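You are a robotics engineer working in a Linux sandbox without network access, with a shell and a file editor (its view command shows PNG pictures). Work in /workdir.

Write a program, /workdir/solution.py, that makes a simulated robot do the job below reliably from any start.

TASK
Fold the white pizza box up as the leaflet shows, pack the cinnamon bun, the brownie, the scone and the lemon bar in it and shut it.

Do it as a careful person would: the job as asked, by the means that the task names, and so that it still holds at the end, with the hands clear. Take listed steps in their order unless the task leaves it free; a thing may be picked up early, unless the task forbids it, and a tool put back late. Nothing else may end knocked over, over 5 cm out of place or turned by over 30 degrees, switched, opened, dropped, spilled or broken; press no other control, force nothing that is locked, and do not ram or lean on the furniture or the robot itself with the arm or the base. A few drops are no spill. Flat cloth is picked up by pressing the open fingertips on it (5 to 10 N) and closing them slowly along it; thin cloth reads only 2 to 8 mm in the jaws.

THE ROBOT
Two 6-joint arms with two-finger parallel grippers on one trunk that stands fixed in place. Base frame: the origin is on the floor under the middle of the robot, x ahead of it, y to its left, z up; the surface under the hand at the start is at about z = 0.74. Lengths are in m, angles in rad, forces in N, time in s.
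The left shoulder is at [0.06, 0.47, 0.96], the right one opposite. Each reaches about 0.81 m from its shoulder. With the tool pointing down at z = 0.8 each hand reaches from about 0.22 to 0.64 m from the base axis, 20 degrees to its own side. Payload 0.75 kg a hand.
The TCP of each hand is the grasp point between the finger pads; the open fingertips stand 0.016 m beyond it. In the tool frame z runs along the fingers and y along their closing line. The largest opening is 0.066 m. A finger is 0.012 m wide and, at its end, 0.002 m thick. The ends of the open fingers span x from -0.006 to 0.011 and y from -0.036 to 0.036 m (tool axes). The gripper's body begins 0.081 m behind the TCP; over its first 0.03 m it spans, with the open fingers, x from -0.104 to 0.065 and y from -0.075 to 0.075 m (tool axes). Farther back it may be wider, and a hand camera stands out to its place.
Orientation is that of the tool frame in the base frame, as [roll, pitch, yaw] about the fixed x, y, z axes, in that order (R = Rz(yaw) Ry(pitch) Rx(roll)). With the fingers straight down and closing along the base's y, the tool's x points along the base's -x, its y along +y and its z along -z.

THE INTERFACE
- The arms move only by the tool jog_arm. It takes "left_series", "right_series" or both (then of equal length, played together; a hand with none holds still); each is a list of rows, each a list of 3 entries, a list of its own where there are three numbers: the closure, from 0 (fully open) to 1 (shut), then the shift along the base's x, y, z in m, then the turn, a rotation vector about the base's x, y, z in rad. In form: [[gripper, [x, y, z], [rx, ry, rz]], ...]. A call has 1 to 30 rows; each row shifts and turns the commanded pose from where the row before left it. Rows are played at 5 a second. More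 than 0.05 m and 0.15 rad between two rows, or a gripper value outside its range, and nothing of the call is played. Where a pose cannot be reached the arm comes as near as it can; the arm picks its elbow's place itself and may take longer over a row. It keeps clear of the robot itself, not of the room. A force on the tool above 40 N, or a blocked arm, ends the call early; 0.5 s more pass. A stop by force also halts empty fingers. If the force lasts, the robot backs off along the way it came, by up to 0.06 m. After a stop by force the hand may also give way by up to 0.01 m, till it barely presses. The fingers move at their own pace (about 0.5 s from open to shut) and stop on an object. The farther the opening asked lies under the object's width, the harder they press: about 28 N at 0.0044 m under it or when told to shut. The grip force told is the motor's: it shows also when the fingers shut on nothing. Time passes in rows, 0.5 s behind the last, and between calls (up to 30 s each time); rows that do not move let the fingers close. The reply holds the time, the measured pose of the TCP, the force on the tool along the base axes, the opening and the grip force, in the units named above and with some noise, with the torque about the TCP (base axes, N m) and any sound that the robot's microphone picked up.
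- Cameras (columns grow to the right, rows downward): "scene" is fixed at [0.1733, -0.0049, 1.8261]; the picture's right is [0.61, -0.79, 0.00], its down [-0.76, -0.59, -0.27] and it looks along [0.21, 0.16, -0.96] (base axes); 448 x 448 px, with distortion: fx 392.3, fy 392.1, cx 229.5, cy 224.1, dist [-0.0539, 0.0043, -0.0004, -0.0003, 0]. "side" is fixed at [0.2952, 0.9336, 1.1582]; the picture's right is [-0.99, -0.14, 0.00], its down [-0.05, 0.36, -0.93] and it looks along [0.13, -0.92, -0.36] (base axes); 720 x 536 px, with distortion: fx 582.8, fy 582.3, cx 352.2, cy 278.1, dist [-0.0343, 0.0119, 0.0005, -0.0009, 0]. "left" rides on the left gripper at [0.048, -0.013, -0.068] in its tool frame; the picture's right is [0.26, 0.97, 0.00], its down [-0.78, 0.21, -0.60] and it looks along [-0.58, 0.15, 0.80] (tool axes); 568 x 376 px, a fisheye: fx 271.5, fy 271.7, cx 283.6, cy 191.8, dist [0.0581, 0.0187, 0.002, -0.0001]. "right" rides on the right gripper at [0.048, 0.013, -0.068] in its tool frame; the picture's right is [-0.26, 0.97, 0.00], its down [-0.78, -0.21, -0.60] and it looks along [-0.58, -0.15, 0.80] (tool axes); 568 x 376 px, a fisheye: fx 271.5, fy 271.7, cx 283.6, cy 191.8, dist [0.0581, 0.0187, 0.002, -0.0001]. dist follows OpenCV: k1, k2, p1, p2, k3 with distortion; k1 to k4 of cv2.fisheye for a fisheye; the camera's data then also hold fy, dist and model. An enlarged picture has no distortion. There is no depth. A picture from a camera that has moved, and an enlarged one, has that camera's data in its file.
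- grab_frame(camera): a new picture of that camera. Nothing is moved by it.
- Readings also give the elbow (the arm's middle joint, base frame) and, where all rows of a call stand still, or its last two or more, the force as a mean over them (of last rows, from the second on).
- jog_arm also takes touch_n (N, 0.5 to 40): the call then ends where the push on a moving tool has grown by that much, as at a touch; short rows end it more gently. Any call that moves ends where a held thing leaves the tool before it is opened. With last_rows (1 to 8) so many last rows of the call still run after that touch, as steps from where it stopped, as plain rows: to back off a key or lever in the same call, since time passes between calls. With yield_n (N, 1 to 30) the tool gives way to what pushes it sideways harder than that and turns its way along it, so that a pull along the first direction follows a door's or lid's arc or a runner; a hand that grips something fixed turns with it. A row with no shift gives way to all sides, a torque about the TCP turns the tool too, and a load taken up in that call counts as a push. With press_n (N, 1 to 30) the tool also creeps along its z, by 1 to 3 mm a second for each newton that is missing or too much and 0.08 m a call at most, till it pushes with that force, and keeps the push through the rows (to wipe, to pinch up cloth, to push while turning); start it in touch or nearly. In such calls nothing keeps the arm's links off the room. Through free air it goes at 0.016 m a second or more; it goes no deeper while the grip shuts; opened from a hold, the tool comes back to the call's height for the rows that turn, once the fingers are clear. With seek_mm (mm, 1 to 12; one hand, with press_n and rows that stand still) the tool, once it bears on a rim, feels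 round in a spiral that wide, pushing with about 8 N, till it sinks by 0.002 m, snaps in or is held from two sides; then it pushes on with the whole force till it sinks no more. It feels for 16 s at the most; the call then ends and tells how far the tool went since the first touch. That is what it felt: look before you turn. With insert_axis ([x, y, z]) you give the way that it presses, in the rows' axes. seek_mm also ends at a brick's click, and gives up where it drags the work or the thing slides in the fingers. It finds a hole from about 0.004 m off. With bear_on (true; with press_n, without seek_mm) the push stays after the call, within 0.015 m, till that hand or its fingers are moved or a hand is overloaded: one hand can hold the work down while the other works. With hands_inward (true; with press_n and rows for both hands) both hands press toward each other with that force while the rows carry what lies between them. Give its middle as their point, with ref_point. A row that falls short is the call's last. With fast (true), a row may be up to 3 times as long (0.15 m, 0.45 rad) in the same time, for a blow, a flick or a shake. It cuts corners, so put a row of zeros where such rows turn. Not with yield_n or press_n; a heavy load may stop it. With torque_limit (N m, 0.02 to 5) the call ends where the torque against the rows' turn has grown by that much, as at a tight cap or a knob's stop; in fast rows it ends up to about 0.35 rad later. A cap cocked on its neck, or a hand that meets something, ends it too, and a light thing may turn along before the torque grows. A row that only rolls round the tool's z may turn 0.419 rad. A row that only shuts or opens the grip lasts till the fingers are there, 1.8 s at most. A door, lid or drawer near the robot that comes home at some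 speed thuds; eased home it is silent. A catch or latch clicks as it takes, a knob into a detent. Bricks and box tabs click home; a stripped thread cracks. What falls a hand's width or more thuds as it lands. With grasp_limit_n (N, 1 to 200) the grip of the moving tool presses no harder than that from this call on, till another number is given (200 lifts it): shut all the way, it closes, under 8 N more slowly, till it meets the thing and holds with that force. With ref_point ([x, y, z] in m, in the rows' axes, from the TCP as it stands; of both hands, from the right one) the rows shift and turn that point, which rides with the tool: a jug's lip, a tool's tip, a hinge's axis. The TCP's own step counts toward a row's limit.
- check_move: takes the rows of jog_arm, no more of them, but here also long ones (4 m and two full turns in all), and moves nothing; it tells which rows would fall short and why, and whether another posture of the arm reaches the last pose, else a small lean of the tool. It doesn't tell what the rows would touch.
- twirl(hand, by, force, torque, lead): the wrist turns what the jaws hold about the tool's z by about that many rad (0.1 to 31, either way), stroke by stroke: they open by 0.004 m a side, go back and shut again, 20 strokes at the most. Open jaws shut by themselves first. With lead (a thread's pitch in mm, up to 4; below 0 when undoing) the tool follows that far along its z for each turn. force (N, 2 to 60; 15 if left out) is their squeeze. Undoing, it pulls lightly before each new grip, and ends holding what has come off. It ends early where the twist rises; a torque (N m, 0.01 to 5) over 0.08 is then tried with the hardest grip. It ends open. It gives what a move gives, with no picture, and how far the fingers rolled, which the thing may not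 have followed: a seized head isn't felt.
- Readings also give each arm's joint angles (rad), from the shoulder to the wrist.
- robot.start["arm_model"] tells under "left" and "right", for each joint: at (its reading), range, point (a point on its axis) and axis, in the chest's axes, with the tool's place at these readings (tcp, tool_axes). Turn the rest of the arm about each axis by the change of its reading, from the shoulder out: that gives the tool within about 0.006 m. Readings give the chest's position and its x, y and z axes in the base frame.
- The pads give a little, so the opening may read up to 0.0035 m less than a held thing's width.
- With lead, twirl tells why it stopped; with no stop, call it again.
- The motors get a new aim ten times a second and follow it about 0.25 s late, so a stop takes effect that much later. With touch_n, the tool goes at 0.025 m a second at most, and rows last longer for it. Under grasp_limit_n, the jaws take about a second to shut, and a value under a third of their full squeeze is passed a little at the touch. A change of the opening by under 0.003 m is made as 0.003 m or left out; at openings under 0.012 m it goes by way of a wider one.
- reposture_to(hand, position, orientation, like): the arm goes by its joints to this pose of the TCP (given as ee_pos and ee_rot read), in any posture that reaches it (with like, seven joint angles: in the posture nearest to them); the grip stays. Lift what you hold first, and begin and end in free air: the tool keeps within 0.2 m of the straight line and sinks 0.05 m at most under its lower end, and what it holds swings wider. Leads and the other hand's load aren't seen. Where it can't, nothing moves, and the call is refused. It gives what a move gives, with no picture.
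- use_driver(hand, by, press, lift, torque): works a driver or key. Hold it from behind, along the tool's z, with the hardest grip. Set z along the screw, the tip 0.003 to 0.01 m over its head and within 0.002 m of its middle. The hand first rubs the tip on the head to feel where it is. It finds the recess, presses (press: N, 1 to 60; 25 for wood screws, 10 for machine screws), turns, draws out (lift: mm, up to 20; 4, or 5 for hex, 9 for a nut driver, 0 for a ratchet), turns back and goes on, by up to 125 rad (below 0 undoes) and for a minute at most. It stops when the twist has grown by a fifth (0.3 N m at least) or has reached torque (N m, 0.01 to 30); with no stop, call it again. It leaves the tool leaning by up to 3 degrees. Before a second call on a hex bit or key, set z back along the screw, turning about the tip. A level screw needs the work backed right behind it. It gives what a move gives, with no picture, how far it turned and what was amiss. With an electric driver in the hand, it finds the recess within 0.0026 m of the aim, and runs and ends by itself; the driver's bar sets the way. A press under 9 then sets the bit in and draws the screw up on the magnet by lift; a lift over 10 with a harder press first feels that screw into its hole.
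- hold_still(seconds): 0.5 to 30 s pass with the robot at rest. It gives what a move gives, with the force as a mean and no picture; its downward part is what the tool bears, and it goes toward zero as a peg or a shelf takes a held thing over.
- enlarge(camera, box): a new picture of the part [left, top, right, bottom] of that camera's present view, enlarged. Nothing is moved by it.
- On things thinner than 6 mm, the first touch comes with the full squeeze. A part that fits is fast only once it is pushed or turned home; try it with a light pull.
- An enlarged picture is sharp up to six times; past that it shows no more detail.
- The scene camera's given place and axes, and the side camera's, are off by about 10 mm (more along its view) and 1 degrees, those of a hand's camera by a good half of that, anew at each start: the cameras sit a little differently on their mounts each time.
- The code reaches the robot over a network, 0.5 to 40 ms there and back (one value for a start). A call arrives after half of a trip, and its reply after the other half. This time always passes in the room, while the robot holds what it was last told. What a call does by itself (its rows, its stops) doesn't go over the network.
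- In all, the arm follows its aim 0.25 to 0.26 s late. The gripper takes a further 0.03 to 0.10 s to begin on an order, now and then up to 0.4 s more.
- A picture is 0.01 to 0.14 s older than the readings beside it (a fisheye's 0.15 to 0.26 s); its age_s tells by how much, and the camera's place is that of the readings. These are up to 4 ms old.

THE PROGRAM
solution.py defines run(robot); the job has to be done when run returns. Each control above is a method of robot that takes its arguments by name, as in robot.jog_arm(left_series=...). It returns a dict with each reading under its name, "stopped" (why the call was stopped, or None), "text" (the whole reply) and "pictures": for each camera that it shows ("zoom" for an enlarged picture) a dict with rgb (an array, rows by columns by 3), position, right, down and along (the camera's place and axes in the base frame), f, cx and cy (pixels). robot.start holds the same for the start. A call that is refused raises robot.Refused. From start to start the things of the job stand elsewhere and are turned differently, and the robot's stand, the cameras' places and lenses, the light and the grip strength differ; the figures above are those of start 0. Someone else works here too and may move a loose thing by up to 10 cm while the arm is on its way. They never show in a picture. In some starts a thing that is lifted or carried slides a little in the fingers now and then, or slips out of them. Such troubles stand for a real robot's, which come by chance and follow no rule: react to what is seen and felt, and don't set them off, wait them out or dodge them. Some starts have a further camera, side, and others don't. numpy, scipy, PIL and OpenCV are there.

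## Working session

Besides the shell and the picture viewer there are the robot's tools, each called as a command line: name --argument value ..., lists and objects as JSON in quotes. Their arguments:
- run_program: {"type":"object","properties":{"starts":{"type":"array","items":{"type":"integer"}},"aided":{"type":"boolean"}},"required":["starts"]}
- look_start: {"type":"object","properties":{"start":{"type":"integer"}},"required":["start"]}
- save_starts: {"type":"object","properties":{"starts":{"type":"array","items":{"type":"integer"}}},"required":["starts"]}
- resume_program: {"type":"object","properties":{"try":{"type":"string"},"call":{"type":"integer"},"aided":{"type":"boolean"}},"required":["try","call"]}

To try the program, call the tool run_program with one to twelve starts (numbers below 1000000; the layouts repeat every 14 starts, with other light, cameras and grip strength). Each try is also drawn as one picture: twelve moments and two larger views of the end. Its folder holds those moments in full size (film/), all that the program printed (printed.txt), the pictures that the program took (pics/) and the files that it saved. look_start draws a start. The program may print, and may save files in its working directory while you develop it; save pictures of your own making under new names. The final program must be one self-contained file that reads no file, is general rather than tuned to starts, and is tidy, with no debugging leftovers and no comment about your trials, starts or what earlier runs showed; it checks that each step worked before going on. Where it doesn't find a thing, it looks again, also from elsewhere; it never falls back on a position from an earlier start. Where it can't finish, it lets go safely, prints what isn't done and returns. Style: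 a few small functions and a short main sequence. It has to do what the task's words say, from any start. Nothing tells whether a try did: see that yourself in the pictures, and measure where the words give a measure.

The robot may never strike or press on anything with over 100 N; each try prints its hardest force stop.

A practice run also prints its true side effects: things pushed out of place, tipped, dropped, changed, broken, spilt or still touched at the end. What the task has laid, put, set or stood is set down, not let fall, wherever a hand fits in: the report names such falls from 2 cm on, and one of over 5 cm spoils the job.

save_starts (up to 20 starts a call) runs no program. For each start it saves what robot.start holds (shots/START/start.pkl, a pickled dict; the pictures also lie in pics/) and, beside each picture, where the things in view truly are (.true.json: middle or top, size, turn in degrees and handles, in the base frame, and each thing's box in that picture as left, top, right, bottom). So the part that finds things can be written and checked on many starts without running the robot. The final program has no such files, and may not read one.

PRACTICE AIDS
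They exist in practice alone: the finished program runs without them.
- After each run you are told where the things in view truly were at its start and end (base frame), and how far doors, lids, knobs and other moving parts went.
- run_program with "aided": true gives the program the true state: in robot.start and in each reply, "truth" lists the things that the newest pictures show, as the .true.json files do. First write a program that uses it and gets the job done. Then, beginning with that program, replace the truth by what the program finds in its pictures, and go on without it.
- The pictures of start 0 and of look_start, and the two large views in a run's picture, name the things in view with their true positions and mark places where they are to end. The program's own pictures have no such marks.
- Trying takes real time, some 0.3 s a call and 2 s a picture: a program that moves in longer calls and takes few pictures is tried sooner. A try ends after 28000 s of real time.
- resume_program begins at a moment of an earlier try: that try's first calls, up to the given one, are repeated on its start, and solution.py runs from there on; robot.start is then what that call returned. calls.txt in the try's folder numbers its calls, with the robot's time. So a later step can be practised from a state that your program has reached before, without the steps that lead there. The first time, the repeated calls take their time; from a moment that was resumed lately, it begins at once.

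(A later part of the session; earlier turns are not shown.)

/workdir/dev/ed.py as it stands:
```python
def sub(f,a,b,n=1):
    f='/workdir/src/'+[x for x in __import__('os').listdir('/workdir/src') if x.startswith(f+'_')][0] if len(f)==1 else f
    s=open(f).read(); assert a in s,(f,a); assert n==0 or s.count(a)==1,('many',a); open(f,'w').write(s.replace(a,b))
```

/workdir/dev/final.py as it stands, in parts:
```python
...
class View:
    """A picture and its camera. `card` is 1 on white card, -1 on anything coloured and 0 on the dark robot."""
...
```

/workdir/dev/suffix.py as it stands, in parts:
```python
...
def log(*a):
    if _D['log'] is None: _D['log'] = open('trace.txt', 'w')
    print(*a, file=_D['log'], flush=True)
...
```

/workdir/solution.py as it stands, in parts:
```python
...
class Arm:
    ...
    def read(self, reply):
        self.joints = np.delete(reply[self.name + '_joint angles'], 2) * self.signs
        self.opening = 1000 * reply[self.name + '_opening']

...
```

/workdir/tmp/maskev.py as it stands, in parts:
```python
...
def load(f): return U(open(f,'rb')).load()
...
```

View /workdir/runs/099_start186/film.png

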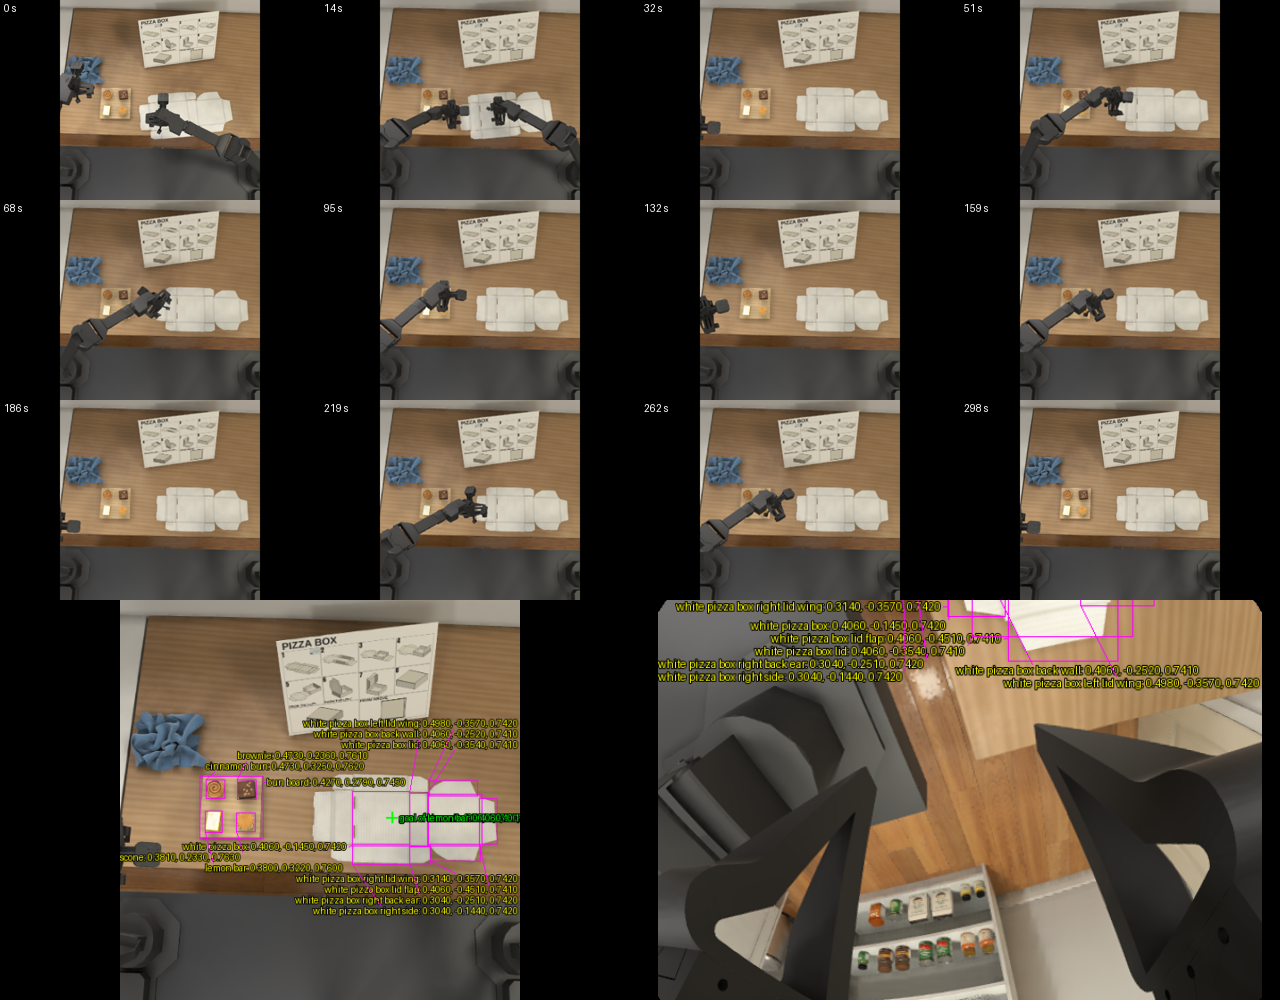

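```bash
cd /workdir && ls runs/099_start186/pics | grep png | tr '\n' ' ' | cut -c1-900; echo; sed -n 1,154p src/c_vision.py
```

```text
000_left.png 000_right.png 000_scene.png 000_side.png 003_scene.png 004_zoom.png 008_zoom.png 009_scene.png 010_zoom.png 012_zoom.png 028_zoom.png 033_zoom.png 037_left.png 040_left.png 044_left.png 047_left.png 051_left.png 055_left.png 059_left.png 062_left.png 066_left.png 069_left.png 077_zoom.png 081_left.png 084_left.png 088_left.png 091_left.png 095_left.png 098_left.png 102_left.png 105_left.png 109_left.png 112_left.png 120_zoom.png 124_left.png 127_left.png 131_left.png 134_left.png 137_left.png 141_left.png 144_left.png 148_left.png 151_left.png 155_left.png 163_zoom.png 166_left.png 170_left.png 173_left.png 176_left.png 180_left.png 183_left.png 186_left.png 190_left.png 193_left.png 196_left.png 204_zoom.png 207_left.png 211_left.png 214_left.png 217_left.png 220_left.png 224_left.png 227_left.png 230_left.png 234_left.png 237_left.png 

# ---------------------------------------------------------------- vision

def blurred(image, sigma):
    return cv2.GaussianBlur(image.astype('f4'), (0, 0), sigma)


def patch(size):
    return np.ones((int(size), int(size)), 'u1')


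def sample(image, pixels):
    pixels = np.clip(pixels, -1e4, 1e4).astype('f4')
    return cv2.remap(image, pixels[..., 0], pixels[..., 1], cv2.INTER_LINEAR)


class View:
    """A picture and its camera. `card` is 1 on white card, -1 on anything coloured and 0 on the dark robot."""

    def __init__(self, picture):
        self.lens = picture
        self.eye = 1000 * np.array(picture['position'])
        self.axes = Rotation.from_matrix(np.c_[picture['right'], picture['down'], picture['along']]).as_matrix()
        self.rgb = blurred(picture['rgb'], 0.7) + 6
        blue = self.rgb[..., 2]
        warmth = np.log(self.rgb[..., 0] / blue)
        palest_wood = max(0.3, np.percentile(warmth, 4) + 0.27)
        wood = (warmth > palest_wood) & (warmth < palest_wood + 0.47)
        wood |= not wood.any()
        self.warmth = warmth - np.median(warmth[wood])
        card = np.clip(np.minimum(-0.24 - self.warmth, self.warmth + 0.95) / 0.1, -1, 1)
        self.card = np.minimum(card, np.clip((blue / np.median(blue[wood]) - 1.0) / 0.25, 0, 1))

    def project(self, points, error=np.zeros(6)):
        x, y, z = np.moveaxis((points - self.eye - error[:3]) @ turn(error[3:]) @ self.axes, -1, 0)
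        lens, k, off = self.lens, self.lens.get('dist'), np.hypot(x, y) + 1e-9
        if lens.get('model') == 'fisheye':
            angle = np.arctan2(off, z)
            radius = angle * np.polyval([k[3], k[2], k[1], k[0], 1], np.minimum(angle, 1.3) ** 2)
        else:
            radius = off / np.maximum(z, 1)
            if k is not None:
                radius = radius * np.polyval([k[1], k[0], 1], np.minimum(radius, 1) ** 2)
        return np.stack([lens['cx'] + lens['f'] * radius * x / off,
                         lens['cy'] + lens.get('fy', lens['f']) * radius * y / off], -1)

    def leave_out(self, middle, radius):
        """Take no account of what shows within a ball's outline."""
        size = radius * self.lens['f'] / norm(middle - self.eye)
        cv2.circle(self.card, self.project(middle).astype(int).tolist(), int(size), 0, -1)

    def border_in_picture(self, points, outward, reach):
        """Where the card really ends near these border points: pixels, normals and which of them were found."""
        pixels = self.project(points)
        normals = (self.project(points + np.cross(outward, Z)) - pixels)[:, ::-1] * (1, -1)
        normals *= np.sign(np.sum(normals * (self.project(points + outward) - pixels), 1))[:, None]
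        normals /= norm(normals, axis=1)[:, None] + 1e-9
        steps = np.arange(-reach - 3, reach + 3.1, 0.5)
        line = pixels[:, None] + steps[:, None] * normals[:, None]
        card, blue = sample(self.card, line), sample(self.rgb[..., 2], line)
        steps, drop = steps[6:-6], blue[:, 5:-7] - blue[:, 7:-5]
        strength = drop * (card[:, :-12] > 0.5) * (card[:, 12:] < -0.5) * np.exp(-0.5 * (steps / reach) ** 2)
        rows, best = np.arange(len(points)), np.clip(strength.argmax(1), 1, len(steps) - 2)
        before, peak, after = (drop[rows, best + k] for k in (-1, 0, 1))
        offset = steps[best] + np.clip(0.25 * (before - after) / (before - 2 * peak + after - 1e-6), -0.5, 0.5)
        return pixels + offset[:, None] * normals, normals, strength[rows, best] > 3

    def align(self, box, reaches):
        """Correct the camera's place by the flat blank's border. Tells whether enough of that fits."""
        points, outward = box.world(BORDER), BORDER_NORMALS @ box.axes().T
        for reach in reaches:
            pixels, normals, found = self.border_in_picture(points, outward, reach)

            def misfit(error):
                across = np.sum((self.project(points[found], error) - pixels[found]) * normals[found], 1)
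                return np.r_[across, error[:3] * 0.02, error[3:] * 10]

            fit = least_squares(misfit, np.zeros(6), loss='cauchy', f_scale=reach / 6, x_scale=[200] * 3 + [1] * 3,
                                max_nfev=20)
            self.eye, self.axes = self.eye + fit.x[:3], turn(fit.x[3:]) @ self.axes
        fitting = outward[found][np.abs(fit.fun[:-6]) < 1]
        return len(fitting) > max(60, 0.8 * found.sum()) and np.linalg.eigvalsh(fitting.T @ fitting)[1] > 12


class Plan:
    """A square of a level plane as a view shows it, in steps of so many mm: x along the columns, y down the rows."""

    def __init__(self, view, centre, half, step):
        self.view, self.step = view, step
        self.corner = np.array(centre, float) - [half, half, 0]
        y, x = np.mgrid[0:2 * half:step, 0:2 * half:step]
        self.points = self.corner + np.stack([x, y, 0 * x], -1)
        self.pixels = view.project(self.points)
        self.card = self.take(view.card)

    def take(self, image):
        return sample(image, self.pixels)

    def project(self, points):
        eye = self.view.eye
        rays = points - eye
        return (eye - self.corner + rays * (self.corner[2] - eye[2]) / np.minimum(rays[:, 2:], -5))[:, :2] / self.step

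    def draw(self, box):
        """The box's white faces and, in black, its cut edges."""
        image = np.zeros(self.card.shape, 'u1')
        axes, origin, layers = box.axes(), box.world([0, 0, 0]), []
        for name, (rotation, shift) in box.frames().items():
            rotation = axes @ rotation
            under = PANELS[name][3] @ rotation[:, :2].T + axes @ shift + origin
            faces = np.array([under, under + CARD * rotation[:, 2]])
            layers.append((under[:, 2].mean(), name, faces, int(rotation[:, 2] @ (self.view.eye - under[0]) > 0)))
        for _, name, faces, seen in sorted(layers, key=lambda layer: layer[0]):
            faces = np.round(16 * self.project(faces.reshape(-1, 3))).astype('i4').reshape(2, -1, 2)
            strips = np.stack([faces[0], np.roll(faces[0], -1, 0), np.roll(faces[1], -1, 0), faces[1]], 1)
            for k, strip in enumerate(strips):
                cv2.fillConvexPoly(image, strip, 0 if k in CUT_EDGES[name] else 1, cv2.LINE_8, 4)
            cv2.fillPoly(image, [faces[seen]], 1, cv2.LINE_8, 4)
        return image

    def support(self, box):
        """The area of card that the box explains, less what it wrongly covers."""
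        return float(np.vdot(self.draw(box).astype('f4'), self.card)) * self.step ** 2

    def mismatch(self, box):
        """The share of the box's outline along which the picture contradicts it."""
        drawn = blurred(cv2.morphologyEx(self.draw(box), cv2.MORPH_CLOSE, patch(7)), 4 / self.step)
        band = (np.abs(drawn - 0.5) > 0.15) & (np.abs(drawn - 0.5) < 0.45)
        agreement = (np.sign(drawn - 0.5) * self.card)[band]
        return (np.sum(agreement < -0.5) + 30) / (np.sum(np.abs(agreement) > 0.5) + 30)


def search_box(view, box, half, yaws):
    """The box moved to where its outline fits best, within so many mm and among these yaws."""
    plan = Plan(view, [*box.pose[:2], TABLE], half + 400, 5)
    matches, margin = [], half // 5
    for yaw in yaws:
        drawn = plan.draw(box.altered([*box.pose[:2], yaw])).astype('f4')
        pattern = (drawn - 0.8 * cv2.dilate(drawn, patch(9)))[margin:-margin, margin:-margin]
        _, score, _, spot = cv2.minMaxLoc(cv2.matchTemplate(plan.card, pattern, cv2.TM_CCORR))
        matches.append((score, *(box.pose[:2] + 5 * (np.array(spot) - margin)), yaw))
    return box.altered(max(matches)[1:])


def fit_box(plan, box, ranges, slack=20):
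    """Fit the box's pose, and the creases that have a range given, to the plan. What is hidden stays as expected."""
    expected = np.r_[box.pose, [np.clip(box.angle[name], low + 1, high - 1) for name, (low, high) in ranges.items()]]
    bounds = [(value - room, value + room) for value, room in zip(box.pose, (slack, slack, slack / 2))]

    def model(values):
        return box.altered(values[:3], **dict(zip(ranges, values[3:])))

    def cost(values):
        return np.abs(values - expected).sum() - plan.support(model(values))
```

```bash
cd /workdir && cat > tmp/cal.py <<'EOF'
import sys,glob,json,os,cv2,numpy as np
sys.path.insert(0,'/workdir'); import importlib; S=importlib.import_module(os.environ.get('MOD','solution'))
def pic(f):
    j=json.load(open(f[:-3]+'json')); j=dict(j.get('camera_data',j)); j['rgb']=cv2.imread(f)[...,::-1].copy(); return j
if __name__=='__main__':
    fs=sorted(glob.glob('/workdir/runs/%s/pics/*_left.png'%sys.argv[1]))[1:11]; ims=[]
    for f in fs[::2]+fs[1:2]:
        p=pic(f); v=S.View(p); c=cv2.cvtColor(((v.card+1)*127).astype('u1'),cv2.COLOR_GRAY2BGR)
        ims.append(cv2.resize(np.vstack([p['rgb'][...,::-1],c]),None,fx=0.47,fy=0.47,interpolation=cv2.INTER_AREA))
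    cv2.imwrite('/workdir/tmp/m.png',np.hstack(ims))
EOF
python3 tmp/cal.py 099_start186
```

```text
(no output)
```

View /workdir/tmp/m.png

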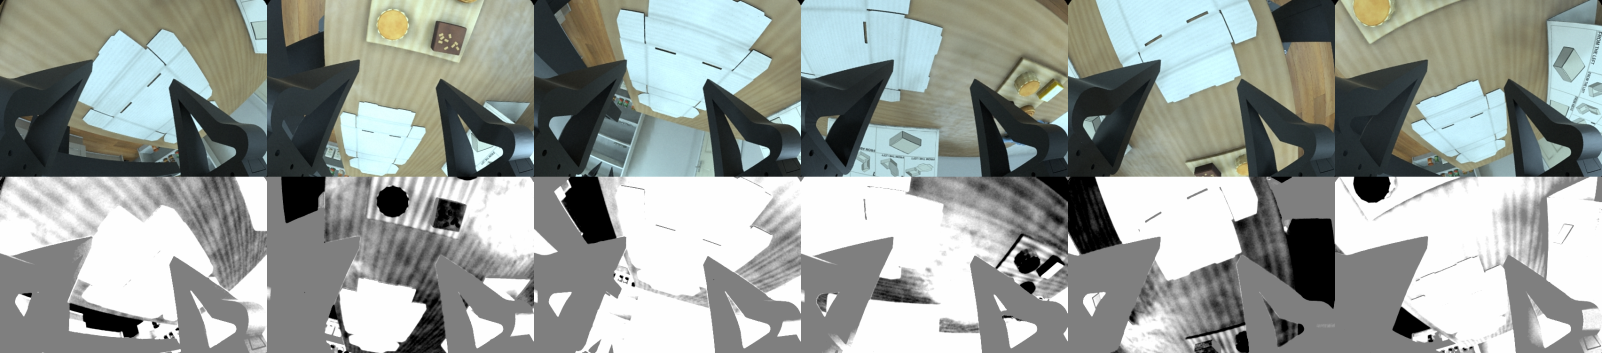

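```bash
cd /workdir && cat > tmp/casts.py <<'EOF'
import glob,os,re,cv2,numpy as np,pickle
best={}
for d in sorted(glob.glob('/workdir/runs/*_start*')):
    s=int(d.split('start')[1]); n=len(glob.glob(d+'/pics/*_right.png'))
    if n>=8 and os.path.exists(d+'/pics/000_scene.png'): best[s]=d
rows=[];files=[]
for s,d in sorted(best.items()):
    for cam in ('scene','left','right'):
        fs=sorted(glob.glob(d+'/pics/*_%s.png'%cam))[1:]
        fs=fs[:10] if cam!='scene' else fs[:2]+sorted(glob.glob(d+'/pics/*_zoom.png'))[::4]
        files+=[(s,cam,f) for f in fs]
        out=[]
        for f in fs[:(10 if cam!='scene' else 2)]:
            rgb=cv2.GaussianBlur(cv2.imread(f)[...,::-1].astype('f4'),(0,0),0.7)[::2,::2]+6; w=np.log(rgb[...,0]/rgb[...,2])
            top=rgb[...,1]>np.percentile(rgb[...,1],95)
            h,e=np.histogram(w[rgb[...,0]>70],np.arange(-1,1.5,0.02)); h=cv2.GaussianBlur(h.astype('f4')[None],(0,0),2)[0]; n=np.median(w[top])
            mode=e[np.argmax(h*(e[:-1]>n+0.2))]
            out.append((n,mode,np.percentile(w,4)))
        if out: rows.append((s,cam,*np.median(out,0)))
pickle.dump(files,open('/workdir/tmp/castfiles.pkl','wb'))
print(len(best),'starts',len(files),'files')
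for cam in ('scene','left','right'):
    r=sorted([x for x in rows if x[1]==cam],key=lambda x:x[3]); print(cam,'(start white wood p4)',*['%d:%.2f/%.2f/%.2f'%(x[0],*x[2:]) for x in r[:6]+r[len(r)//2:len(r)//2+1]+r[-4:]])
    a=np.array([x[2:] for x in r]); print('  wood mean/sd %.2f %.2f; wood-white min/med/max'%(a[:,1].mean(),a[:,1].std()),np.percentile(a[:,1]-a[:,0],[0,50,100]).round(2))
EOF
python3 tmp/casts.py
```

```text
87 starts 3753 files
scene (start white wood p4) 19:0.00/0.22/-0.00 179:0.04/0.25/0.04 38:0.07/0.28/0.07 54:-0.02/0.38/-0.11 173:-0.01/0.40/-0.11 174:-0.03/0.40/-0.15 169:0.13/0.54/0.02 148:0.14/0.68/0.11 154:0.20/0.68/0.11 171:0.15/0.70/0.12 145:0.13/0.72/0.13
  wood mean/sd 0.54 0.09; wood-white min/med/max [0.21 0.44 0.59]
left (start white wood p4) 51:0.04/0.25/0.03 38:0.08/0.29/0.06 188:-0.11/0.32/-0.14 28:-0.04/0.37/-0.07 150:-0.02/0.39/-0.05 174:-0.03/0.40/-0.06 1:0.13/0.54/0.06 144:0.21/0.65/0.20 52:0.08/0.67/0.08 19:0.22/0.68/0.21 17:0.31/0.74/0.28
  wood mean/sd 0.53 0.08; wood-white min/med/max [0.21 0.43 0.59]
right (start white wood p4) 163:-0.19/0.24/-0.25 175:-0.10/0.34/-0.15 48:-0.09/0.36/-0.10 146:-0.02/0.40/-0.04 36:-0.01/0.42/-0.02 151:-0.02/0.42/-0.03 64:0.02/0.54/0.00 23:0.23/0.67/0.22 144:0.22/0.68/0.22 166:0.23/0.70/0.22 162:0.24/0.72/0.23
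  wood mean/sd 0.54 0.09; wood-white min/med/max [0.39 0.45 0.59]
```

```bash
cd /workdir && cat > tmp/casts2.py <<'EOF'
import glob,cv2,numpy as np,pickle,collections
files=pickle.load(open('/workdir/tmp/castfiles.pkl','rb'))+[(186,'left',f) for f in sorted(glob.glob('/workdir/runs/099_start186/pics/*_left.png'))[1:11]]
def med(w,low):
    wood=(w>low)&(w<low+0.47); wood|=not wood.any(); return np.median(w[wood])
def old(rgb,w): return med(w,max(0.3,np.percentile(w,4)+0.27))
def new(rgb,w):
    red=rgb[...,0]; return med(w,np.median([np.percentile(w,4),np.percentile(w[red>=np.median(red)],4),0.1])+0.27)
R=[]
for s,cam,f in files:
    base=cv2.GaussianBlur(cv2.imread(f)[...,::-1].astype('f4'),(0,0),0.7)[::4,::4]; row=[]
    for c in (0,-0.3,-0.15,0.15,0.3):
        rgb=np.minimum(base*np.exp([c/2,0,-c/2]),255)+6; w=np.log(rgb[...,0]/rgb[...,2]); row.append((old(rgb,w),new(rgb,w)))
    R.append(row)
R=np.array(R); pickle.dump((files,R),open('/workdir/tmp/casts2.pkl','wb'))
d=R[:,0,1]-R[:,0,0]; kind=np.array([f.split('_')[-1][:-4] for _,_,f in files])
for k in ('scene','zoom','left','right'):
    m=kind==k; print(k,m.sum(),'changed >0.03:',(abs(d[m])>0.03).sum(),'>0.08:',(abs(d[m])>0.08).sum(), collections.Counter(files[i][0] for i in np.where(m&(abs(d)>0.03))[0]).most_common(8))
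    for j,c in enumerate((-0.3,-0.15,0.15,0.3),1):
        e=R[m,j]-R[m,0,1:]-0.93*c; print('   cast',c,'off by >0.1: old %.1f%% new %.1f%%'%tuple(100*(abs(e)>0.1).mean(0)))
print([(files[i][2][14:],R[i,0].round(2).tolist()) for i in np.argsort(-d)[:6]])
print(R[-10:,0].round(2).tolist())
EOF
python3 tmp/casts2.py
```

```text
scene 172 changed >0.03: 0 >0.08: 0 []
   cast -0.3 off by >0.1: old 44.8% new 0.0%
   cast -0.15 off by >0.1: old 3.5% new 0.0%
   cast 0.15 off by >0.1: old 2.3% new 2.3%
   cast 0.3 off by >0.1: old 10.5% new 11.6%
zoom 1862 changed >0.03: 11 >0.08: 5 [(181, 2), (54, 1), (145, 1), (152, 1), (154, 1), (157, 1), (168, 1), (174, 1)]
   cast -0.3 off by >0.1: old 37.2% new 2.2%
   cast -0.15 off by >0.1: old 3.4% new 0.6%
   cast 0.15 off by >0.1: old 0.5% new 0.4%
   cast 0.3 off by >0.1: old 2.3% new 1.8%
left 880 changed >0.03: 22 >0.08: 11 [(186, 10), (51, 3), (66, 3), (65, 2), (1, 1), (148, 1), (164, 1), (178, 1)]
   cast -0.3 off by >0.1: old 54.1% new 1.2%
   cast -0.15 off by >0.1: old 10.9% new 0.2%
   cast 0.15 off by >0.1: old 2.2% new 1.9%
   cast 0.3 off by >0.1: old 9.1% new 10.9%
right 849 changed >0.03: 15 >0.08: 3 [(163, 9), (20, 1), (31, 1), (38, 1), (48, 1), (51, 1), (176, 1)]
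   cast -0.3 off by >0.1: old 46.8% new 0.4%
   cast -0.15 off by >0.1: old 6.2% new 0.0%
   cast 0.15 off by >0.1: old 1.5% new 1.8%
   cast 0.3 off by >0.1: old 4.2% new 5.2%
[('078_start164/pics/162_left.png', [0.49, 0.54]), ('074_start145/pics/117_zoom.png', [0.74, 0.78]), ('062_start31/pics/092_right.png', [0.51, 0.55]), ('070_start54/pics/509_zoom.png', [0.36, 0.4]), ('004_start1/pics/138_left.png', [0.47, 0.5]), ('004_start1/pics/182_left.png', [0.49, 0.52])]
[[0.49, 0.2], [0.57, 0.17], [0.41, 0.17], [0.51, 0.18], [0.51, 0.22], [0.52, 0.17], [0.42, 0.17], [0.34, 0.19], [0.39, 0.19], [0.51, 0.22]]
```

```bash
cd /workdir && md5sum solution.py && grep -n "palest_wood" -B25 -A25 src/c_vision.py
```

```text
23c27371fcfb7d147730f043eb7c8acf  solution.py
1-# ---------------------------------------------------------------- vision
2-
3-def blurred(image, sigma):
4-    return cv2.GaussianBlur(image.astype('f4'), (0, 0), sigma)
5-
6-
7-def patch(size):
8-    return np.ones((int(size), int(size)), 'u1')
9-
10-
11-def sample(image, pixels):
12-    pixels = np.clip(pixels, -1e4, 1e4).astype('f4')
13-    return cv2.remap(image, pixels[..., 0], pixels[..., 1], cv2.INTER_LINEAR)
14-
15-
16-class View:
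17-    """A picture and its camera. `card` is 1 on white card, -1 on anything coloured and 0 on the dark robot."""
18-
19-    def __init__(self, picture):
20-        self.lens = picture
21-        self.eye = 1000 * np.array(picture['position'])
22-        self.axes = Rotation.from_matrix(np.c_[picture['right'], picture['down'], picture['along']]).as_matrix()
23-        self.rgb = blurred(picture['rgb'], 0.7) + 6
24-        blue = self.rgb[..., 2]
25-        warmth = np.log(self.rgb[..., 0] / blue)
26:        palest_wood = max(0.3, np.percentile(warmth, 4) + 0.27)
27:        wood = (warmth > palest_wood) & (warmth < palest_wood + 0.47)
28-        wood |= not wood.any()
29-        self.warmth = warmth - np.median(warmth[wood])
30-        card = np.clip(np.minimum(-0.24 - self.warmth, self.warmth + 0.95) / 0.1, -1, 1)
31-        self.card = np.minimum(card, np.clip((blue / np.median(blue[wood]) - 1.0) / 0.25, 0, 1))
32-
33-    def project(self, points, error=np.zeros(6)):
34-        x, y, z = np.moveaxis((points - self.eye - error[:3]) @ turn(error[3:]) @ self.axes, -1, 0)
35-        lens, k, off = self.lens, self.lens.get('dist'), np.hypot(x, y) + 1e-9
36-        if lens.get('model') == 'fisheye':
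37-            angle = np.arctan2(off, z)
38-            radius = angle * np.polyval([k[3], k[2], k[1], k[0], 1], np.minimum(angle, 1.3) ** 2)
39-        else:
40-            radius = off / np.maximum(z, 1)
41-            if k is not None:
42-                radius = radius * np.polyval([k[1], k[0], 1], np.minimum(radius, 1) ** 2)
43-        return np.stack([lens['cx'] + lens['f'] * radius * x / off,
44-                         lens['cy'] + lens.get('fy', lens['f']) * radius * y / off], -1)
45-
46-    def leave_out(self, middle, radius):
47-        """Take no account of what shows within a ball's outline."""
48-        size = radius * self.lens['f'] / norm(middle - self.eye)
49-        cv2.circle(self.card, self.project(middle).astype(int).tolist(), int(size), 0, -1)
50-
51-    def border_in_picture(self, points, outward, reach):
52-        """Where the card really ends near these border points: pixels, normals and which of them were found."""
```

```bash
cd /workdir && cat tmp/casts2.py; cat tmp/cal.py; cat tmp/ends.py; ls runs | tail -20
```

```text
import glob,cv2,numpy as np,pickle,collections
files=pickle.load(open('/workdir/tmp/castfiles.pkl','rb'))+[(186,'left',f) for f in sorted(glob.glob('/workdir/runs/099_start186/pics/*_left.png'))[1:11]]
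def med(w,low):
    wood=(w>low)&(w<low+0.47); wood|=not wood.any(); return np.median(w[wood])
def old(rgb,w): return med(w,max(0.3,np.percentile(w,4)+0.27))
def new(rgb,w):
    red=rgb[...,0]; return med(w,np.median([np.percentile(w,4),np.percentile(w[red>=np.median(red)],4),0.1])+0.27)
R=[]
for s,cam,f in files:
    base=cv2.GaussianBlur(cv2.imread(f)[...,::-1].astype('f4'),(0,0),0.7)[::4,::4]; row=[]
    for c in (0,-0.3,-0.15,0.15,0.3):
        rgb=np.minimum(base*np.exp([c/2,0,-c/2]),255)+6; w=np.log(rgb[...,0]/rgb[...,2]); row.append((old(rgb,w),new(rgb,w)))
    R.append(row)
R=np.array(R); pickle.dump((files,R),open('/workdir/tmp/casts2.pkl','wb'))
d=R[:,0,1]-R[:,0,0]; kind=np.array([f.split('_')[-1][:-4] for _,_,f in files])
for k in ('scene','zoom','left','right'):
    m=kind==k; print(k,m.sum(),'changed >0.03:',(abs(d[m])>0.03).sum(),'>0.08:',(abs(d[m])>0.08).sum(), collections.Counter(files[i][0] for i in np.where(m&(abs(d)>0.03))[0]).most_common(8))
    for j,c in enumerate((-0.3,-0.15,0.15,0.3),1):
        e=R[m,j]-R[m,0,1:]-0.93*c; print('   cast',c,'off by >0.1: old %.1f%% new %.1f%%'%tuple(100*(abs(e)>0.1).mean(0)))
print([(files[i][2][14:],R[i,0].round(2).tolist()) for i in np.argsort(-d)[:6]])
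print(R[-10:,0].round(2).tolist())
import sys,glob,json,os,cv2,numpy as np
sys.path.insert(0,'/workdir'); import importlib; S=importlib.import_module(os.environ.get('MOD','solution'))
def pic(f):
    j=json.load(open(f[:-3]+'json')); j=dict(j.get('camera_data',j)); j['rgb']=cv2.imread(f)[...,::-1].copy(); return j
if __name__=='__main__':
    fs=sorted(glob.glob('/workdir/runs/%s/pics/*_left.png'%sys.argv[1]))[1:11]; ims=[]
    for f in fs[::2]+fs[1:2]:
        p=pic(f); v=S.View(p); c=cv2.cvtColor(((v.card+1)*127).astype('u1'),cv2.COLOR_GRAY2BGR)
        ims.append(cv2.resize(np.vstack([p['rgb'][...,::-1],c]),None,fx=0.47,fy=0.47,interpolation=cv2.INTER_AREA))
    cv2.imwrite('/workdir/tmp/m.png',np.hstack(ims))
import sys,glob,cv2,numpy as np
ims=[]
for r in sys.argv[1:]:
    fs=sorted(glob.glob(f'/workdir/runs/{r}/pics/*zoom*.png'))
    im=cv2.resize(cv2.imread(fs[-1]),(400,400),interpolation=cv2.INTER_AREA)
    cv2.putText(im,r[4:],(5,20),0,0.6,(0,255,0),2); ims.append(im)
while len(ims)%4: ims.append(ims[0]*0)
cv2.imwrite('/workdir/tmp/m.png',np.vstack([np.hstack(ims[k:k+4]) for k in range(0,len(ims),4)]))
086_start180
087_start180
088_start180
089_start180
090_start180
091_start180
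092_start180
093_start180
094_start180
095_start180
096_start180
097_start180
098_start54
099_start182
099_start183
099_start184
099_start185
099_start186
099_start187
099_start188
```

```bash
cd /workdir && python3 - <<'E'
import pickle,numpy as np
files,R=pickle.load(open('tmp/casts2.pkl','rb'))
d=R[:,0,1]-R[:,0,0]
for i in np.argsort(-abs(d))[:40]:
    print(files[i][2][14:],R[i,0].round(2))
E
```

```text
077_start157/pics/477_zoom.png [0.9  0.49]
099_start186/pics/040_left.png [0.57 0.17]
080_start168/pics/453_zoom.png [0.97 0.62]
099_start186/pics/055_left.png [0.52 0.17]
099_start186/pics/047_left.png [0.51 0.18]
099_start186/pics/051_left.png [0.51 0.22]
099_start186/pics/069_left.png [0.51 0.22]
099_start186/pics/037_left.png [0.49 0.2 ]
099_start186/pics/059_left.png [0.42 0.17]
080_start174/pics/463_zoom.png [0.67 0.43]
081_start181/pics/453_zoom.png [0.85 0.61]
099_start186/pics/044_left.png [0.41 0.17]
099_start186/pics/066_left.png [0.39 0.19]
078_start163/pics/108_right.png [0.42 0.23]
078_start163/pics/093_right.png [0.44 0.26]
099_start186/pics/062_left.png [0.34 0.19]
078_start163/pics/090_right.png [0.32 0.23]
077_start154/pics/486_zoom.png [0.79 0.69]
070_start66/pics/154_left.png [0.46 0.37]
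070_start65/pics/081_left.png [0.45 0.37]
078_start163/pics/118_right.png [0.32 0.24]
081_start181/pics/490_zoom.png [1.01 0.94]
068_start51/pics/050_left.png [0.51 0.45]
068_start51/pics/057_left.png [0.5  0.43]
061_start20/pics/074_right.png [0.57 0.52]
078_start163/pics/097_right.png [0.32 0.27]
078_start163/pics/104_right.png [0.32 0.27]
070_start65/pics/078_left.png [0.49 0.44]
067_start48/pics/106_right.png [0.44 0.39]
068_start51/pics/112_right.png [0.49 0.44]
078_start164/pics/162_left.png [0.49 0.54]
099_start182/pics/439_zoom.png [1.02 0.98]
078_start163/pics/115_right.png [0.31 0.26]
070_start66/pics/144_left.png [0.48 0.44]
070_start66/pics/161_left.png [0.55 0.51]
075_start152/pics/515_zoom.png [0.89 0.85]
068_start51/pics/065_left.png [0.48 0.44]
078_start163/pics/100_right.png [0.31 0.28]
074_start145/pics/117_zoom.png [0.74 0.78]
081_start176/pics/158_right.png [0.45 0.41]
```

```bash
cd /workdir && python3 tmp/ends.py 099_start182 099_start183 099_start184 099_start185 099_start187 099_start188
```

```text
(no output)
```

View /workdir/tmp/m.png

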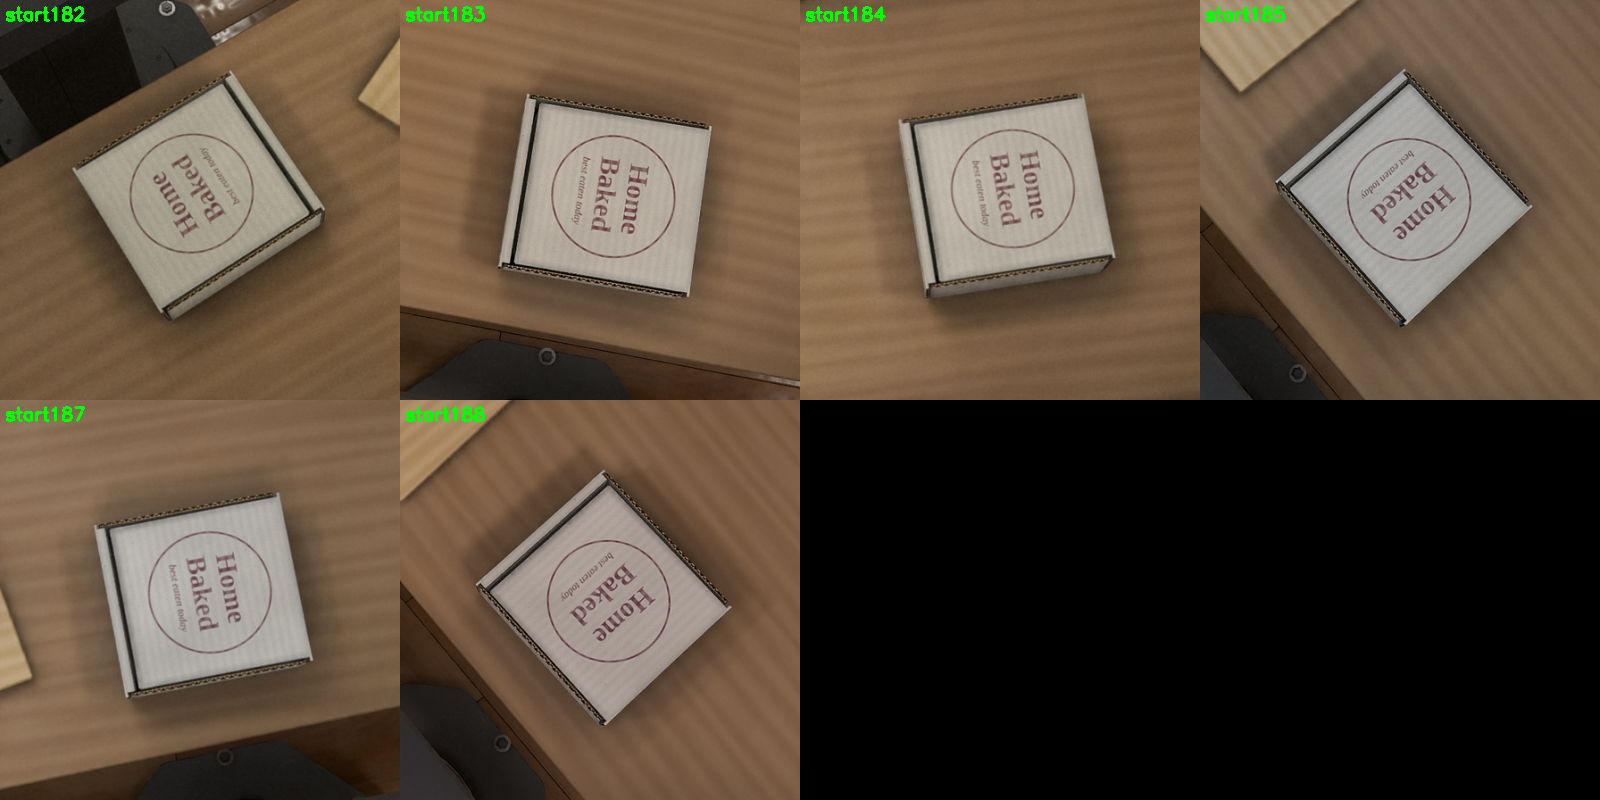

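```bash
cd /workdir && python3 - <<'E'
import cv2,numpy as np
fs=['077_start157/pics/477_zoom.png','080_start168/pics/453_zoom.png','080_start174/pics/463_zoom.png','081_start181/pics/453_zoom.png','077_start154/pics/486_zoom.png','081_start181/pics/490_zoom.png']
def card(rgb,new):
    rgb=cv2.GaussianBlur(rgb.astype('f4'),(0,0),0.7)+6
    red,blue=rgb[...,0],rgb[...,2]; w=np.log(red/blue)
    p=np.median([np.percentile(w,4),np.percentile(w[red>=np.median(red)],4),0.1])+0.27 if new else max(0.3,np.percentile(w,4)+0.27)
    wood=(w>p)&(w<p+0.47); wood|=not wood.any(); w=w-np.median(w[wood])
    c=np.clip(np.minimum(-0.24-w,w+0.95)/0.1,-1,1)
    return np.minimum(c,np.clip((blue/np.median(blue[wood])-1)/0.25,0,1))
cols=[]
for f in fs:
    im=cv2.imread('runs/'+f); g=lambda c:cv2.cvtColor(((c+1)*127).astype('u1'),cv2.COLOR_GRAY2BGR)
    cols.append(np.vstack([cv2.resize(x,(260,260),interpolation=cv2.INTER_AREA) for x in (im,g(card(im[...,::-1],0)),g(card(im[...,::-1],1)))]))
cv2.imwrite('tmp/m.png',np.hstack(cols))
E
grep -n "warmth\|\.card" src/*.py
```

```text
src/c_vision.py:25:        warmth = np.log(self.rgb[..., 0] / blue)
src/c_vision.py:26:        palest_wood = max(0.3, np.percentile(warmth, 4) + 0.27)
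src/c_vision.py:27:        wood = (warmth > palest_wood) & (warmth < palest_wood + 0.47)
src/c_vision.py:29:        self.warmth = warmth - np.median(warmth[wood])
src/c_vision.py:30:        card = np.clip(np.minimum(-0.24 - self.warmth, self.warmth + 0.95) / 0.1, -1, 1)
src/c_vision.py:31:        self.card = np.minimum(card, np.clip((blue / np.median(blue[wood]) - 1.0) / 0.25, 0, 1))
src/c_vision.py:49:        cv2.circle(self.card, self.project(middle).astype(int).tolist(), int(size), 0, -1)
src/c_vision.py:59:        card, blue = sample(self.card, line), sample(self.rgb[..., 2], line)
src/c_vision.py:93:        self.card = self.take(view.card)
src/c_vision.py:105:        image = np.zeros(self.card.shape, 'u1')
src/c_vision.py:122:        return float(np.vdot(self.draw(box).astype('f4'), self.card)) * self.step ** 2
src/c_vision.py:128:        agreement = (np.sign(drawn - 0.5) * self.card)[band]
src/c_vision.py:139:        _, score, _, spot = cv2.minMaxLoc(cv2.matchTemplate(plan.card, pattern, cv2.TM_CCORR))
src/e_bot.py:181:    taken = ((plan.card > 0.3) | (plan.take(plan.view.warmth) < -0.9)) & (plan.points[..., 0] > 250)
```

View /workdir/tmp/m.png

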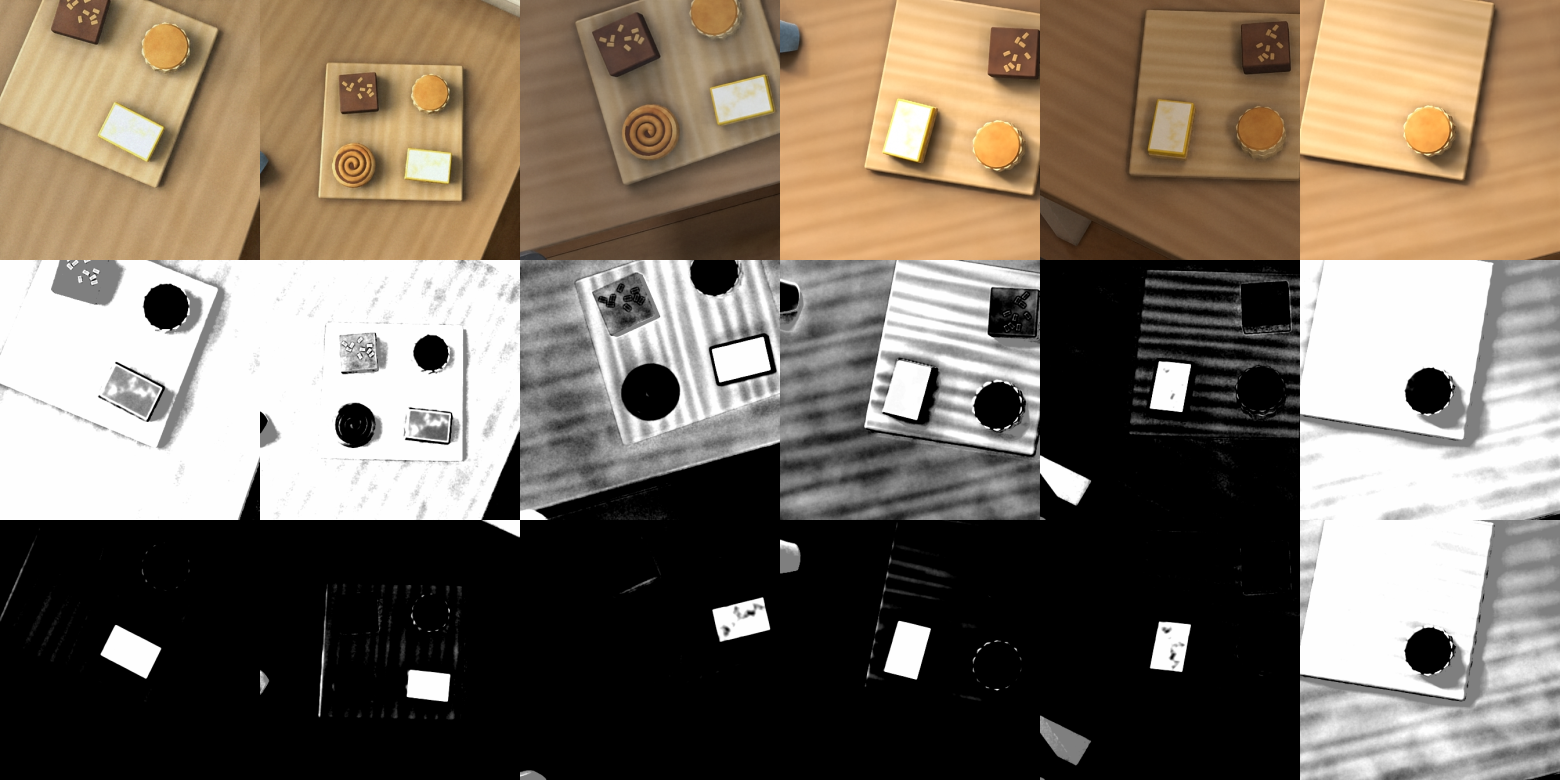

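```bash
cd /workdir && python3 - <<'E'
import sys; sys.path.insert(0,'dev')
from ed import sub
sub('src/c_vision.py','''        blue = self.rgb[..., 2]
        warmth = np.log(self.rgb[..., 0] / blue)
        palest_wood = max(0.3, np.percentile(warmth, 4) + 0.27)
        wood = (warmth > palest_wood) & (warmth < palest_wood + 0.47)
''','''        red, blue = self.rgb[..., 0], self.rgb[..., 2]
        warmth = np.log(red / blue)
        neutral = np.median([np.percentile(warmth, 4), np.percentile(warmth[red >= np.median(red)], 4), 0.1])
        wood = (warmth > neutral + 0.27) & (warmth < neutral + 0.74)
''')
E
python3 dev/build.py clean; md5sum solution.py; python3 tmp/cal.py 099_start186
```

```text
d9532d54e60794157cb602b94383791a  solution.py
```

View /workdir/tmp/m.png

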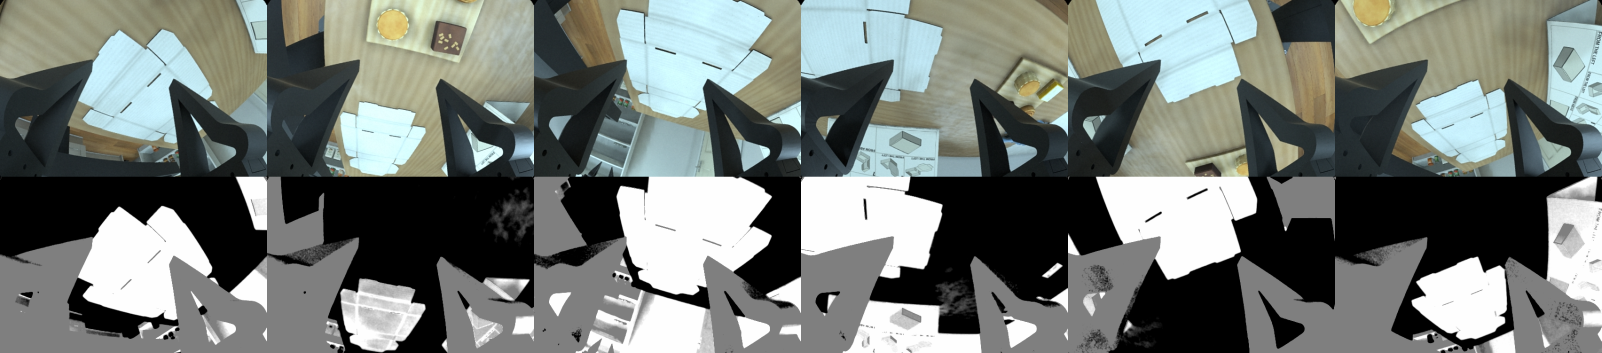

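```bash
cd /workdir && cp solution.py tmp/solution_100.py && rm -rf src_100 && cp -r src src_100 && python3 -c "import ast;ast.parse(open('solution.py').read())" && wc -l solution.py
```

```text
1787 solution.py
```

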